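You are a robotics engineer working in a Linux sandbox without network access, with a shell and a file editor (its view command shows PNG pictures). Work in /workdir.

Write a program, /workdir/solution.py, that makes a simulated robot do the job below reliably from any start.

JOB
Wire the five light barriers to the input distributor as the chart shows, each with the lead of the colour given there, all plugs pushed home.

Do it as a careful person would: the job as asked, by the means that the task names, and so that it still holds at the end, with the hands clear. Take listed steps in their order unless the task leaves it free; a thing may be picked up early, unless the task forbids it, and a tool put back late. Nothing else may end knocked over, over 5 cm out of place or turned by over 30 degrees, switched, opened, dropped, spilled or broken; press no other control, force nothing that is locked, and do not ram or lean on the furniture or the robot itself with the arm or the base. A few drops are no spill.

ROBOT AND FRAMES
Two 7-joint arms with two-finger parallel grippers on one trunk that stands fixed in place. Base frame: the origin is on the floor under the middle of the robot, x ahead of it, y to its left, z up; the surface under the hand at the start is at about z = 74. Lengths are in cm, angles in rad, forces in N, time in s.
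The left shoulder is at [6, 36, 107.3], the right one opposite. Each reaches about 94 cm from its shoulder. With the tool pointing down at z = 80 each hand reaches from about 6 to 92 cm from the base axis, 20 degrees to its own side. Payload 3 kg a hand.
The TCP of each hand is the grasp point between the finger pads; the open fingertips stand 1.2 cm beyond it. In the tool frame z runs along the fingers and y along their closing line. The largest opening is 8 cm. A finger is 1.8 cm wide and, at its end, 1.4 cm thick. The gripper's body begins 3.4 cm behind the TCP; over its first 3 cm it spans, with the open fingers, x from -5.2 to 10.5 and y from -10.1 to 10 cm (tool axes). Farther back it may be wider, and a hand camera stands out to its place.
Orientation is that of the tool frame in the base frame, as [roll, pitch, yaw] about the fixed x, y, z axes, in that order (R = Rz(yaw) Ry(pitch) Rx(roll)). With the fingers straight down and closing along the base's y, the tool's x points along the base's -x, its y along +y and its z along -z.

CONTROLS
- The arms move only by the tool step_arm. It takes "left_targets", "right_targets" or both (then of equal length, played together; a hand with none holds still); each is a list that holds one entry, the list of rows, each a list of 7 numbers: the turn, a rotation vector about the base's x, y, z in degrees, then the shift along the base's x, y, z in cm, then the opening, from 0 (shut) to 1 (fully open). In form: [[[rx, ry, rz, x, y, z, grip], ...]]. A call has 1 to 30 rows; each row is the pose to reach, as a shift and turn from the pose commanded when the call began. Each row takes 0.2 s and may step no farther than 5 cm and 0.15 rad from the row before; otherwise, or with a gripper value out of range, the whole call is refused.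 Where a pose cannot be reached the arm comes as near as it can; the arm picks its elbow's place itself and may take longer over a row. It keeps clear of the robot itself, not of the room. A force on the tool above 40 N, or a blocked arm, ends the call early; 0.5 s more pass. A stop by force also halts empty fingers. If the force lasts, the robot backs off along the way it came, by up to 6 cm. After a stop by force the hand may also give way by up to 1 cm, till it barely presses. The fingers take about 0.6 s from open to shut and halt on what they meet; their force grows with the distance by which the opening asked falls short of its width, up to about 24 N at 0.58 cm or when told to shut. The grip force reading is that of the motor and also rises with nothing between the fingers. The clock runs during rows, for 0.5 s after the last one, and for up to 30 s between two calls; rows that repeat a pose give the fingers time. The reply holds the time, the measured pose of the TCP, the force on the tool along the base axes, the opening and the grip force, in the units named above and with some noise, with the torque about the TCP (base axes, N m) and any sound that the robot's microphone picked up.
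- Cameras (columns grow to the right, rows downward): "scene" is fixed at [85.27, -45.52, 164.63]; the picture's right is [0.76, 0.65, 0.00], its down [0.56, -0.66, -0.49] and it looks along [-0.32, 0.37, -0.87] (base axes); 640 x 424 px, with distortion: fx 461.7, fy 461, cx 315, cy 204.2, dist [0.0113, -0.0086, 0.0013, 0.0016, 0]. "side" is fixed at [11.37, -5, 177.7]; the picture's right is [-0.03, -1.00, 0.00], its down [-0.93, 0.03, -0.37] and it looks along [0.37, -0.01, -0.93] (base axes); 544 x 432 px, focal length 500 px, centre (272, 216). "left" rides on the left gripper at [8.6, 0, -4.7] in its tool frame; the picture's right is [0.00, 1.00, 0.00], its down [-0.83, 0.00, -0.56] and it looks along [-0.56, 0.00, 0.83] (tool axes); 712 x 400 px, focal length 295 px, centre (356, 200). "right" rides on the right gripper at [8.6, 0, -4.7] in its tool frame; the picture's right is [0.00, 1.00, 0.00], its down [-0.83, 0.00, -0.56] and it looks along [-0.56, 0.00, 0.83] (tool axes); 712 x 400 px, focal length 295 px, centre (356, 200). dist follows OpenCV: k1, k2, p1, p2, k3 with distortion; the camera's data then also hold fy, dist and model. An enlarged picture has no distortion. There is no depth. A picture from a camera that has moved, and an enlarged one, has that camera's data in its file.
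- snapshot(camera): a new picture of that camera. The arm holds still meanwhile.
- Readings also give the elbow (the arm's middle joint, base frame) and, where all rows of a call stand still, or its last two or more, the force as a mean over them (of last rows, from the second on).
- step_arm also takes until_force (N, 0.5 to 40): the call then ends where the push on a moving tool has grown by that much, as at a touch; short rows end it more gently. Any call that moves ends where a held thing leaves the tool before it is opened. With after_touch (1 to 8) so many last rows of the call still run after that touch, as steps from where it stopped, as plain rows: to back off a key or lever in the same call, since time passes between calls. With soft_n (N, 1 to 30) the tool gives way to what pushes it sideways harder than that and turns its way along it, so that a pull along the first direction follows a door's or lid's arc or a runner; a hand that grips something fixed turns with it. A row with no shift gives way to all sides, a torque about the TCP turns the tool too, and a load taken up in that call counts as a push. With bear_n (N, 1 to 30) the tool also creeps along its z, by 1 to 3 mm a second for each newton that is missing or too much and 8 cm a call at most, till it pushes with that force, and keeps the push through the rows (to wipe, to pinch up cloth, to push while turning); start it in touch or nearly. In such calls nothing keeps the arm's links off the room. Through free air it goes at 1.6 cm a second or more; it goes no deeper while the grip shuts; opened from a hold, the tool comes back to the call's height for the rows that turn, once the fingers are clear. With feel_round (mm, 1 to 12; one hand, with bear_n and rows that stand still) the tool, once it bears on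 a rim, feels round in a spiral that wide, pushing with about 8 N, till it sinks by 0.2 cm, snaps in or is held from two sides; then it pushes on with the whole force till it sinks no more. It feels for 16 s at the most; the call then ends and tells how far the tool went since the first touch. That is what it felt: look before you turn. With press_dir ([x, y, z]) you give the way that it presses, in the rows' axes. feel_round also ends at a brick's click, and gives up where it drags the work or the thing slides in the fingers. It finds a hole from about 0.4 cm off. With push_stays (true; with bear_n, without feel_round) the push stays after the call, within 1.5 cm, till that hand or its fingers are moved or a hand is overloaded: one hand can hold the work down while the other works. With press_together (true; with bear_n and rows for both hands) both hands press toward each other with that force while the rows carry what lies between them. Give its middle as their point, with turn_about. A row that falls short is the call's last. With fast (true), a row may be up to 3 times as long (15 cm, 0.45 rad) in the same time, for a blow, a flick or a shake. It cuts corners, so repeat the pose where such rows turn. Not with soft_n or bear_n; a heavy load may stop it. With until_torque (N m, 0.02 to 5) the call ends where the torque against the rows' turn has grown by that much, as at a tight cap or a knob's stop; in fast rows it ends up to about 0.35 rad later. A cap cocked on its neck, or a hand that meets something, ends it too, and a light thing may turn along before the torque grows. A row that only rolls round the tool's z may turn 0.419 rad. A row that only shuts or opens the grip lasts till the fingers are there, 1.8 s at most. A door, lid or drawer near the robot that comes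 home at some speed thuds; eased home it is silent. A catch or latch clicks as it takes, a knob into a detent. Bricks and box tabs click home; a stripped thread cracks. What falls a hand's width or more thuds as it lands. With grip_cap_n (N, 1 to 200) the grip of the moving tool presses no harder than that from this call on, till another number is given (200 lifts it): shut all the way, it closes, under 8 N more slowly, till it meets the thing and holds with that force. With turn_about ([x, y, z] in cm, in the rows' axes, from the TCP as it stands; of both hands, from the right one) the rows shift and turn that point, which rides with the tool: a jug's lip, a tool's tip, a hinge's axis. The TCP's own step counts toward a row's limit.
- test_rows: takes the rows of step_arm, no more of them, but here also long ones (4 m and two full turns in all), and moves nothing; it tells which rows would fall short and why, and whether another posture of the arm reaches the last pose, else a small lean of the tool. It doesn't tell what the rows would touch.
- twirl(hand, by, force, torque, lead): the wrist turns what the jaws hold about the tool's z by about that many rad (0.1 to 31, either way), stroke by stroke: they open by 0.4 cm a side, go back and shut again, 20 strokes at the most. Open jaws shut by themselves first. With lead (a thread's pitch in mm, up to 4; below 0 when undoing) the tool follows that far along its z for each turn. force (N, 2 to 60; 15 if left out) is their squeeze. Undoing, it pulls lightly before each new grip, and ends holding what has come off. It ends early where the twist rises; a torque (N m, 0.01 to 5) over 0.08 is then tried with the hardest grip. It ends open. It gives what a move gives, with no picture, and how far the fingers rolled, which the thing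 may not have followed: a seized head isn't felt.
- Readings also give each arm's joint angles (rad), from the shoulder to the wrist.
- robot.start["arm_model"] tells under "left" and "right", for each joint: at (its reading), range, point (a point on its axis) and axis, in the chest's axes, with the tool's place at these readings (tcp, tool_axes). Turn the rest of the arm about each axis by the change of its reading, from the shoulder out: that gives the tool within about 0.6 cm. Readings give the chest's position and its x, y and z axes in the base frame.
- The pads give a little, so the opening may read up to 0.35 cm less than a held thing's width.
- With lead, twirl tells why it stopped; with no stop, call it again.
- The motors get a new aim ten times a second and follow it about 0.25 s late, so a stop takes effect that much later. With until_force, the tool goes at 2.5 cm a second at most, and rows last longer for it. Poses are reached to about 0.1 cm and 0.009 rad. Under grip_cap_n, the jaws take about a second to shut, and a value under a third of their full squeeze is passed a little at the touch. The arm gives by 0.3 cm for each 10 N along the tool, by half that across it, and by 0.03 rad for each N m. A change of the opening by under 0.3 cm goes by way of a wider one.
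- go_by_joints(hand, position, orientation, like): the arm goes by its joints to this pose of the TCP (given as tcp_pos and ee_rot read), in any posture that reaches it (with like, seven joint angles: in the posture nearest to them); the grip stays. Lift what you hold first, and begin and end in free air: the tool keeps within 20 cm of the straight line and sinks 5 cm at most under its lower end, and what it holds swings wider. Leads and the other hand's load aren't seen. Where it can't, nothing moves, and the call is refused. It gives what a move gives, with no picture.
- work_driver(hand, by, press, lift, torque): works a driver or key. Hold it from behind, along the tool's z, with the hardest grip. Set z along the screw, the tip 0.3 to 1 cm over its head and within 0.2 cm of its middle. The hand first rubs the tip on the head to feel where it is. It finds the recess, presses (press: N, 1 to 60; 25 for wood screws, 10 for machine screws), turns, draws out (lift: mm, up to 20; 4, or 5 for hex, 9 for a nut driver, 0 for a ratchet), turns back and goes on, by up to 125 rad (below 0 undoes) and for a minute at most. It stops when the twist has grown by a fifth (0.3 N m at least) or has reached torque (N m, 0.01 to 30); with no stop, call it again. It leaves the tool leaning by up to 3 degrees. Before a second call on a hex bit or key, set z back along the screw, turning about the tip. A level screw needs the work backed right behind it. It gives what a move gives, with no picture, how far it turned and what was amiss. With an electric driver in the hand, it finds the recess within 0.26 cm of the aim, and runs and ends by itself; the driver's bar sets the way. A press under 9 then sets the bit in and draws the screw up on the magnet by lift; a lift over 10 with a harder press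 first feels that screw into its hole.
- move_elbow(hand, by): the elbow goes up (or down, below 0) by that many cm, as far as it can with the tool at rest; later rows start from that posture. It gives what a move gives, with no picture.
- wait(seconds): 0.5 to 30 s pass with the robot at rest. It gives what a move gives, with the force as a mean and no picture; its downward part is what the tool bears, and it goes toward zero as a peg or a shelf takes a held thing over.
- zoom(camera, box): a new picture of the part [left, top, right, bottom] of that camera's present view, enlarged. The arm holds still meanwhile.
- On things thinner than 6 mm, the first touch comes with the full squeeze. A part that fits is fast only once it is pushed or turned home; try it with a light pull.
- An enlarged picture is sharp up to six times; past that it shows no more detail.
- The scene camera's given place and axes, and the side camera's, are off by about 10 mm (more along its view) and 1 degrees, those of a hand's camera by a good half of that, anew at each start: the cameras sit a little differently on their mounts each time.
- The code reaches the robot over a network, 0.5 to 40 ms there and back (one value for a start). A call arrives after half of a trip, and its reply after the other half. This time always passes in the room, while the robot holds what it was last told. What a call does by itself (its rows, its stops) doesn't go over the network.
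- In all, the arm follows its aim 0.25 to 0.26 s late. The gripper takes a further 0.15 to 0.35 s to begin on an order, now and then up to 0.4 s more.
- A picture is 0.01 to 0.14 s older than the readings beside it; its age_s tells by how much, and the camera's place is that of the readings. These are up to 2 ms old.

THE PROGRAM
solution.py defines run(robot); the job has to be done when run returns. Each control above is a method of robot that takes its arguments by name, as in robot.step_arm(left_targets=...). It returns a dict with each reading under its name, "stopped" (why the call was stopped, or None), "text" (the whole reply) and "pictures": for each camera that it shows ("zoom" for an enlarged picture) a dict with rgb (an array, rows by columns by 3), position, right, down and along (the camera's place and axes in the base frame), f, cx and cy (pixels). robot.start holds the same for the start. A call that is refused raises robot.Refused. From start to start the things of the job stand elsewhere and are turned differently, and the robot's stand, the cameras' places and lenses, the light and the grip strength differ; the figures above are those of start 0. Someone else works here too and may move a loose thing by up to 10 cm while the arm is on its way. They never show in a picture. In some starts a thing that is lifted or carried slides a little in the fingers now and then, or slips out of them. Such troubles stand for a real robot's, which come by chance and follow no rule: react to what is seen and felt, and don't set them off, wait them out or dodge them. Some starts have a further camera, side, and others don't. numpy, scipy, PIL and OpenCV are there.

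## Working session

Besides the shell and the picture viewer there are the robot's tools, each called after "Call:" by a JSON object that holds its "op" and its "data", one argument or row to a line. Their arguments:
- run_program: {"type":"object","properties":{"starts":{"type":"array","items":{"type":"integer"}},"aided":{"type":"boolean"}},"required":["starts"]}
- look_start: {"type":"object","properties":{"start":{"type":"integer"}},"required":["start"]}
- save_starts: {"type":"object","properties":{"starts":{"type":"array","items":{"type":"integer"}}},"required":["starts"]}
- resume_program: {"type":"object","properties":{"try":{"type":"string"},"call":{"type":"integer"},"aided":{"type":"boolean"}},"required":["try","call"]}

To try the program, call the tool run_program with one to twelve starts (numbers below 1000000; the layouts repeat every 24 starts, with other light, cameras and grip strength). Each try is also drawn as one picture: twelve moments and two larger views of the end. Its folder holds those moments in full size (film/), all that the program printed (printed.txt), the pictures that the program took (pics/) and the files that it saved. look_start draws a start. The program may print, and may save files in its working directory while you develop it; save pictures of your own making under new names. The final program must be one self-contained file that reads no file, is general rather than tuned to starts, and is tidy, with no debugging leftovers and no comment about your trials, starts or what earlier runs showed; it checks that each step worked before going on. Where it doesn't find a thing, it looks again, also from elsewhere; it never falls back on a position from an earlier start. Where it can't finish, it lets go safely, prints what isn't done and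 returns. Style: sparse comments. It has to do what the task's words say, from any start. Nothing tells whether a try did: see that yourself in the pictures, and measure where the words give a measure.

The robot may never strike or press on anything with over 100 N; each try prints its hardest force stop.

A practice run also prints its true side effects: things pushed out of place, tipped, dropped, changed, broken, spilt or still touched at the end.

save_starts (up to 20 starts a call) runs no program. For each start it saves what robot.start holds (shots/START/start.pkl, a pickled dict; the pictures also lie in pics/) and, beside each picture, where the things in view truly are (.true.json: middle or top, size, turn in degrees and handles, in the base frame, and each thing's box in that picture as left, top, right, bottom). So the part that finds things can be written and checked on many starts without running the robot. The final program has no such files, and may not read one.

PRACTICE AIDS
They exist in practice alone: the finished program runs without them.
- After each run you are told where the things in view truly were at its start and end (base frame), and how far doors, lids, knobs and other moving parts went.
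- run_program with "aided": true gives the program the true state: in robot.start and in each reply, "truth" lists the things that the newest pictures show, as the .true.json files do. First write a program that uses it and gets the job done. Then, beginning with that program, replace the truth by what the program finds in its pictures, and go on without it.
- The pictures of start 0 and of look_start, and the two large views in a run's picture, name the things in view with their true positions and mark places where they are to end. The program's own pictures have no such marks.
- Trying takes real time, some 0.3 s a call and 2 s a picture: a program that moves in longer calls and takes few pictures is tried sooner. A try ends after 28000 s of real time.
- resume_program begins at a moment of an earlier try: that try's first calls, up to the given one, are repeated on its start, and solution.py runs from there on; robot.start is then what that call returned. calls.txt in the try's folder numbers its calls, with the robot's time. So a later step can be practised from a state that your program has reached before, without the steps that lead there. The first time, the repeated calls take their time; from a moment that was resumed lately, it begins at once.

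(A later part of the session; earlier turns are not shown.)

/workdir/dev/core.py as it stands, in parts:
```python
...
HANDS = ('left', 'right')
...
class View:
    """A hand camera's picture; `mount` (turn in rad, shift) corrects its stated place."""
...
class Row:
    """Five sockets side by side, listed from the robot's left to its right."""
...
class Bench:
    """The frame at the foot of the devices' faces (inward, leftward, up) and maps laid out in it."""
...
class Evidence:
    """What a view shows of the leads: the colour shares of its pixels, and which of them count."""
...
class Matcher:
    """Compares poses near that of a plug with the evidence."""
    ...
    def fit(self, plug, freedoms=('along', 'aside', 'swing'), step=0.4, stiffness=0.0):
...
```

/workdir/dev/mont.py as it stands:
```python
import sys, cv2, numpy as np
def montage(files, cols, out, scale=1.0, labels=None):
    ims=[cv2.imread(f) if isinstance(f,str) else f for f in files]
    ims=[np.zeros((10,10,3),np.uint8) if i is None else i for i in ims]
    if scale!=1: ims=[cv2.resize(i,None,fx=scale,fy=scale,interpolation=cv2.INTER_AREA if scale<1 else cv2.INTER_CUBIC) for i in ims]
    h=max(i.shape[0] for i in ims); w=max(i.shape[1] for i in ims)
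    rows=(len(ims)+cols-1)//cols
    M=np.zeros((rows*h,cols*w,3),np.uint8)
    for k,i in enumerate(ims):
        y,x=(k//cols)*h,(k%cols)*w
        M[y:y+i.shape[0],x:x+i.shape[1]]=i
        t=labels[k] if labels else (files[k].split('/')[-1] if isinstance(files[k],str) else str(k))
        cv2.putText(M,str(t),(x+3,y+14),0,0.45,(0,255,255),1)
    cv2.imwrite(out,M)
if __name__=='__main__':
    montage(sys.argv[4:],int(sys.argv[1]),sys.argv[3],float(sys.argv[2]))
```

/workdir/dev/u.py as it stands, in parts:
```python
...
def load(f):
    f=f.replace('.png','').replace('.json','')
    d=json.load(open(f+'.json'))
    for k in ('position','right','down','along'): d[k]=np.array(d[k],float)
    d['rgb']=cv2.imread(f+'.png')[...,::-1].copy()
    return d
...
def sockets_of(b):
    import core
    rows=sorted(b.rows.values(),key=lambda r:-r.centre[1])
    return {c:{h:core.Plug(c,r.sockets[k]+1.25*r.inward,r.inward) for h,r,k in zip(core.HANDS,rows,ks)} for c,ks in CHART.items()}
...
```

View /workdir/view/m.png

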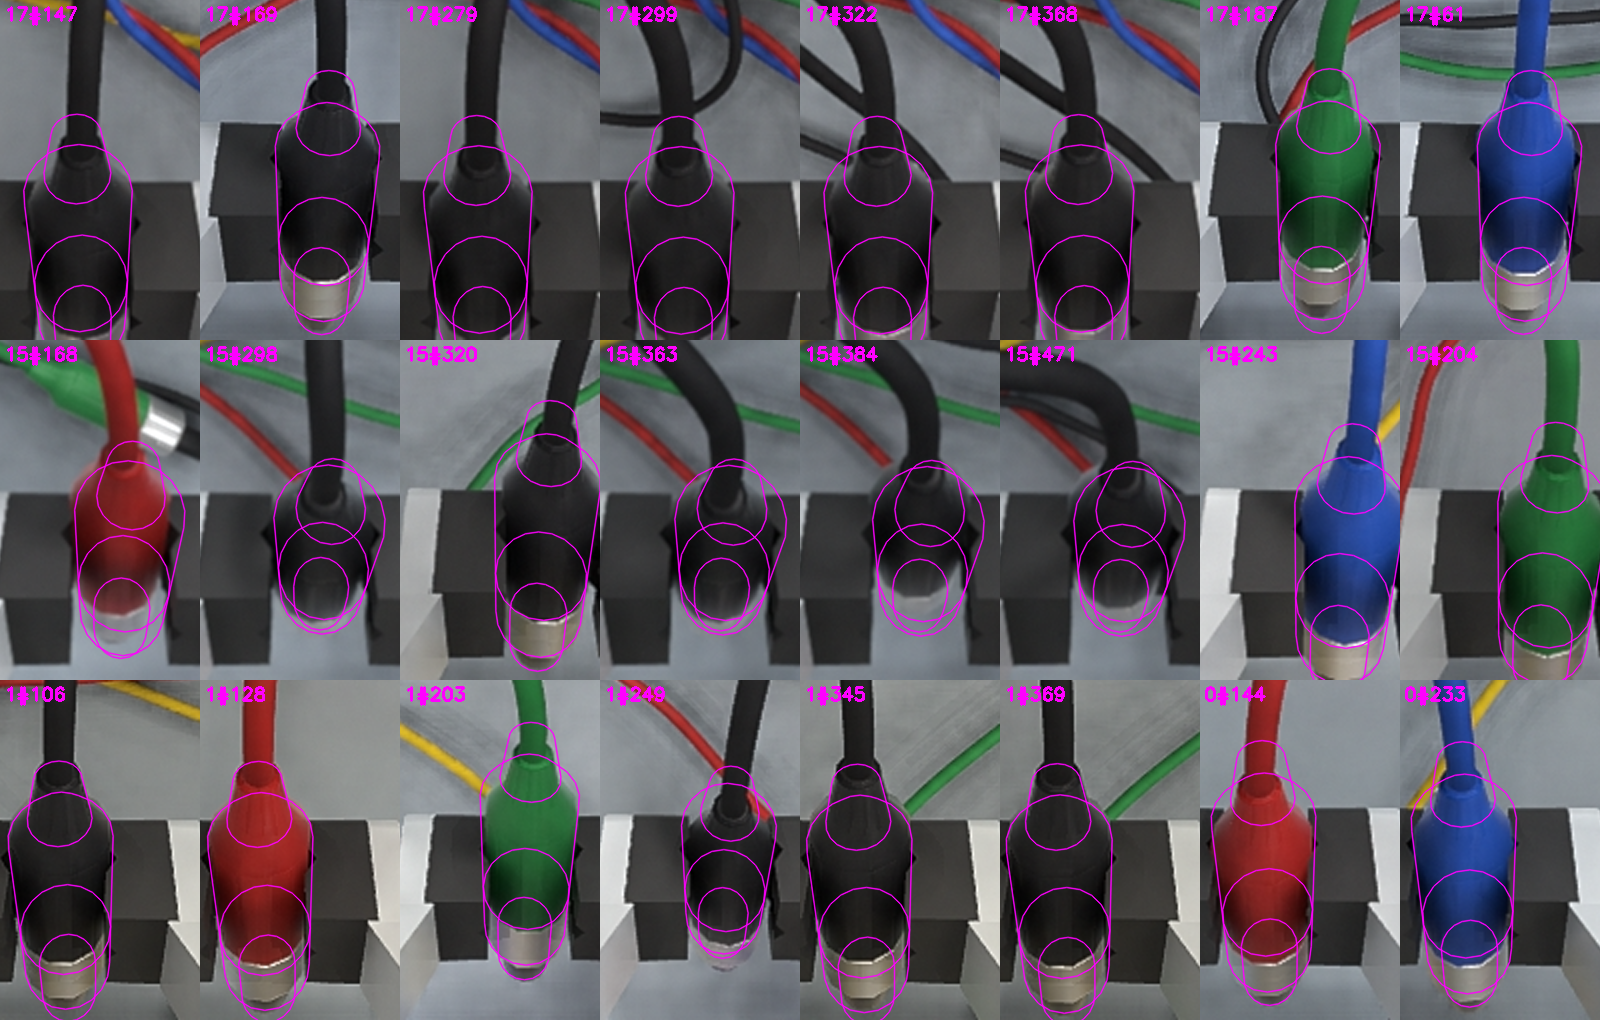

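```bash
cd /workdir; python3 - <<'EOF'
import sys; sys.path.insert(0,'dev')
from u import *
ims=[]
for f in ['012_start0/pics/357_left','012_start0/pics/358_right','012_start1/pics/448_left','012_start1/pics/449_right']:
    p=load('runs/'+f); print(p['position'],p['f'],p['cx'],p['cy'])
    ims.append(cv2.resize(p['rgb'][90:330,170:542,::-1],None,fx=2,fy=2,interpolation=cv2.INTER_CUBIC))
cv2.imwrite('view/m.png',np.vstack([np.hstack(ims[:2]),np.hstack(ims[2:])]))
EOF
grep -h INSPECT runs/012*/printed.txt; cat runs/012_start0/pics/357_left.json; python3 -c "
import json;d=json.load(open('/workdir/shots/0/pics/000_scene.true.json'))" 2>/dev/null; ls shots | head -3; ls shots/0 shots/0/pics
```

```text
[48.49  8.95 97.93] 294.6 356.0 200.0
[ 48.85 -18.04  97.81] 294.6 356.0 200.0
[63.53  9.38 97.9 ] 294.6 356.0 200.0
[ 63.26 -18.25  98.11] 294.6 356.0 200.0
INSPECT #316 B1 -0.02/0.55 B2 0.14/0.58 B3 0.03/0.40 B4 0.12/0.58 B5 -1.12/0.22 X2 -0.12/0.63 X4 0.05/0.76 X1 -0.03/0.72 X5 -0.07/0.75 X3 0.08/-0.04
INSPECT #405 B1 -0.00/0.59 B2 0.09/0.58 B3 -0.02/0.36 B4 0.02/0.52 B5 -0.17/0.08 X2 -0.07/0.66 X4 0.00/0.75 X1 0.12/0.76 X5 0.07/0.78 X3 0.05/-0.03
{"position": [48.49, 8.95, 97.93], "right": [-0.0005, 1.0, -0.001], "down": [0.8641, 0.0008, 0.5032], "along": [0.5032, -0.0006, -0.8641], "f": 294.6, "cx": 356.0, "cy": 200.0, "age_s": 0.044}0
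1
10
shots/0:
pics
start.pkl

shots/0/pics:
000_left.json
000_left.png
000_left.true.json
000_right.json
000_right.png
000_right.true.json
000_scene.json
000_scene.png
000_scene.true.json
000_side.json
000_side.png
000_side.true.json
```

View /workdir/view/m.png

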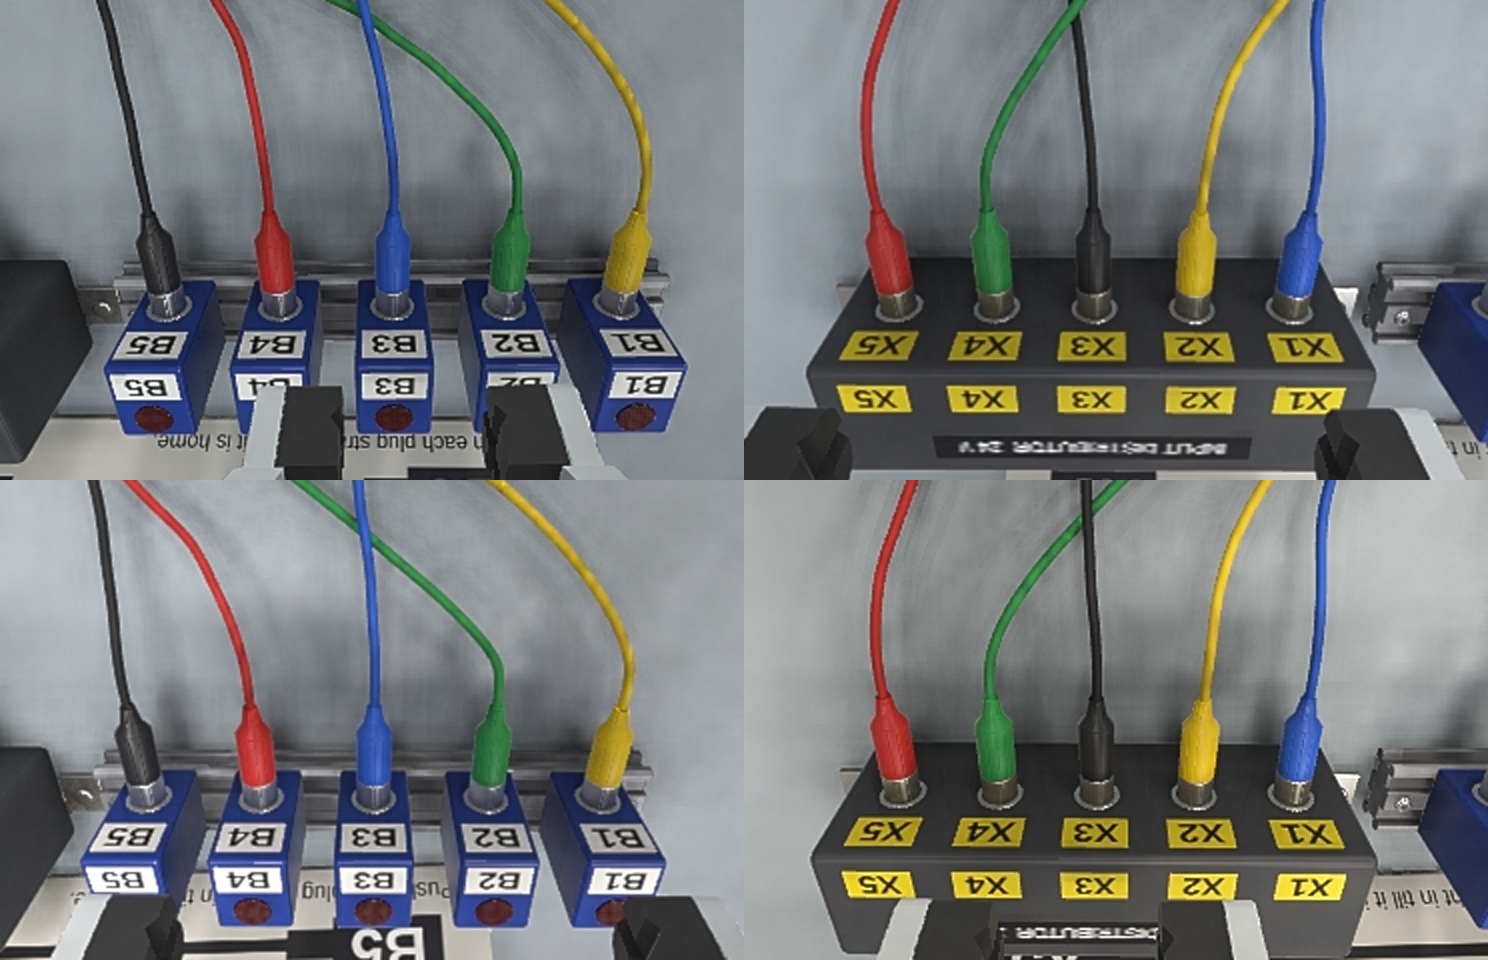

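```bash
cd /workdir; python3 - <<'EOF'
import sys; sys.path.insert(0,'dev')
from u import *
import core
from core import *
d=json.load(open('shots/0/pics/000_scene.true.json'))
print(type(d)); 
items=d if isinstance(d,list) else d.get('things',d)
for t in (items if isinstance(items,list) else items.items()): print(str(t)[:230])
for run,pics in (('012_start0',[('357_left','358_right'),('019_left','020_right'),('005_left','006_right'),('381_left','382_right')]),('012_start1',[('448_left','449_right'),('019_left','020_right'),('005_left','006_right')])):
    st=pickle.load(open(sorted(glob.glob(f'runs/{run}/state*.pkl'))[0],'rb'))
    b=Bench({h:Row(*v) for h,v in st['rows'].items()}); S=sockets_of(b)
    for pair in pics:
        out=[]
        for h,f in zip(HANDS,pair):
            v=View(load(f'runs/{run}/pics/{f}'),np.array(st['mounts'][h])); e=Evidence(v,b)
            for c in S:
                s=S[c][h]; m=Matcher(e,s)
                seen=m.fit(s,('along','aside'),step=-0.3)
                out.append('%s %.2f/%.2f'%(c[:3],(s.tip-seen.tip)@s.direction,seen.quality))
        print(run,pair[0],' '.join(out))
EOF
```

```text
<class 'dict'>
{'name': 'yellow lead', 'centre': [49.6, -2.3, 74.4], 'corners': [[49.7, 21.7, 74.7], [49.7, 21.7, 74.7], [48.1, -26.4, 74.7], [48.1, -26.4, 74.7]], 'top_z': 74.8, 'box': [241, 126, 384, 258]}
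{'name': 'yellow plug', 'centre': [49.5, 24.9, 74.7], 'size': [1.5, 1.5, 5.3], 'yaw': 3.0, 'tilt': 90, 'foot_top_z': [73.8, 75.6], 'box': [383, 110, 398, 128]}
{'name': 'yellow plug', 'centre': [48.2, -29.6, 74.7], 'size': [1.5, 1.5, 5.3], 'yaw': -178.0, 'tilt': 90, 'foot_top_z': [73.8, 75.6], 'box': [220, 257, 242, 281]}
{'name': 'green lead', 'centre': [60.8, -14.4, 74.3], 'corners': [[63.2, -38.7, 74.7], [59.0, 9.9, 74.7], [59.0, 9.9, 74.7], [63.2, -38.7, 74.7]], 'top_z': 74.8, 'box': [252, 177, 386, 352]}
{'name': 'green plug', 'centre': [59.2, 13.2, 74.7], 'size': [1.5, 1.5, 5.3], 'yaw': -3.0, 'tilt': 90, 'foot_top_z': [73.8, 75.6], 'box': [385, 161, 403, 178]}
{'name': 'green plug', 'centre': [63.3, -41.9, 74.7], 'size': [1.5, 1.5, 5.3], 'yaw': -178.0, 'tilt': 90, 'foot_top_z': [73.8, 75.6], 'box': [227, 351, 252, 379]}
{'name': 'blue lead', 'centre': [40.1, -14.9, 74.3], 'corners': [[40.1, -39.3, 74.7], [39.7, 9.5, 74.7], [39.7, 9.5, 74.7], [40.1, -39.3, 74.7]], 'top_z': 74.8, 'box': [169, 135, 322, 279]}
{'name': 'blue plug', 'centre': [39.7, 12.7, 74.7], 'size': [1.5, 1.5, 5.3], 'yaw': 0.0, 'tilt': 90, 'foot_top_z': [73.8, 75.6], 'box': [320, 119, 338, 136]}
{'name': 'blue plug', 'centre': [40.2, -42.6, 74.7], 'size': [1.5, 1.5, 5.3], 'yaw': -180.0, 'tilt': 90, 'foot_top_z': [73.8, 75.6], 'box': [145, 278, 171, 302]}
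{'name': 'red lead', 'centre': [62.6, 4.7, 74.3], 'corners': [[62.7, -19.7, 74.7], [62.7, 29.2, 74.7], [62.7, 29.2, 74.7], [62.7, -19.7, 74.7]], 'top_z': 74.8, 'box': [315, 135, 445, 279]}
{'name': 'red plug', 'centre': [62.8, 32.4, 74.7], 'size': [1.5, 1.5, 5.3], 'yaw': 179.0, 'tilt': 90, 'foot_top_z': [73.8, 75.6], 'box': [444, 120, 460, 137]}
{'name': 'red plug', 'centre': [62.5, -22.9, 74.7], 'size': [1.5, 1.5, 5.3], 'yaw': -3.0, 'tilt': 90, 'foot_top_z': [73.8, 75.6], 'box': [292, 278, 316, 300]}
{'name': 'black lead', 'centre': [50.2, -8.4, 74.3], 'corners': [[53.3, -32.6, 74.7], [46.0, 15.5, 74.7], [46.0, 15.5, 74.7], [53.3, -32.6, 74.7]], 'top_z': 74.8, 'box': [237, 133, 357, 296]}
{'name': 'black plug', 'centre': [45.5, 18.7, 74.7], 'size': [1.5, 1.5, 5.3], 'yaw': 9.0, 'tilt': 90, 'foot_top_z': [73.8, 75.6], 'box': [355, 116, 369, 134]}
{'name': 'black plug', 'centre': [53.8, -35.8, 74.7], 'size': [1.5, 1.5, 5.3], 'yaw': -171.0, 'tilt': 90, 'foot_top_z': [73.8, 75.6], 'box': [217, 295, 239, 322]}
{'name': 'wiring chart', 'centre': [86.1, -2.7, 87.3], 'size': [42.0, 19.3, 26.5], 'yaw': -91.0, 'tilt': 0, 'foot_top_z': [74.0, 100.5], 'box': [354, 169, 597, 411]}
012_start0 357_left yel -0.16/0.39 gre -0.10/0.39 blu -0.10/0.41 red -0.10/0.41 bla -0.02/0.37 yel -0.11/0.42 gre -0.11/0.41 blu -0.25/0.37 red -0.24/0.38 bla 0.95/0.39
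012_start0 019_left yel -3.00/-0.00 gre -3.00/-0.00 blu -3.00/-0.00 red -2.40/-0.00 bla -2.40/-0.00 yel -2.25/-0.00 gre -2.55/-0.00 blu -2.55/-0.00 red -2.55/-0.00 bla -0.33/0.17
012_start0 005_left yel -0.30/-0.00 gre -0.30/-0.00 blu -0.30/-0.00 red -0.30/-0.00 bla -0.30/-0.00 yel -0.60/-0.00 gre -0.60/-0.00 blu -0.30/-0.00 red -0.30/-0.00 bla 0.14/0.03
012_start0 381_left yel 0.05/0.37 gre -0.02/0.34 blu 0.04/0.40 red -0.03/0.36 bla 0.05/0.34 yel -0.04/0.36 gre -0.04/0.38 blu -0.11/0.33 red -0.13/0.36 bla 1.05/0.36
012_start1 448_left yel -0.14/0.32 gre -0.19/0.32 blu -0.04/0.38 red -0.19/0.30 bla -0.17/0.29 yel -0.08/0.40 gre -0.14/0.38 blu -0.09/0.40 red -0.13/0.40 bla 0.85/0.43
012_start1 019_left yel -2.25/-0.00 gre -2.40/-0.00 blu -3.00/-0.00 red -3.00/-0.00 bla -2.40/-0.00 yel -2.25/-0.00 gre -2.25/-0.00 blu -2.25/-0.00 red -2.25/-0.00 bla -0.14/0.16
012_start1 005_left yel -0.30/-0.00 gre -0.30/-0.00 blu -0.30/-0.00 red -0.30/-0.00 bla -0.30/-0.00 yel -0.30/-0.00 gre -0.30/-0.00 blu -0.30/-0.00 red -0.30/-0.00 bla -0.30/-0.00
```

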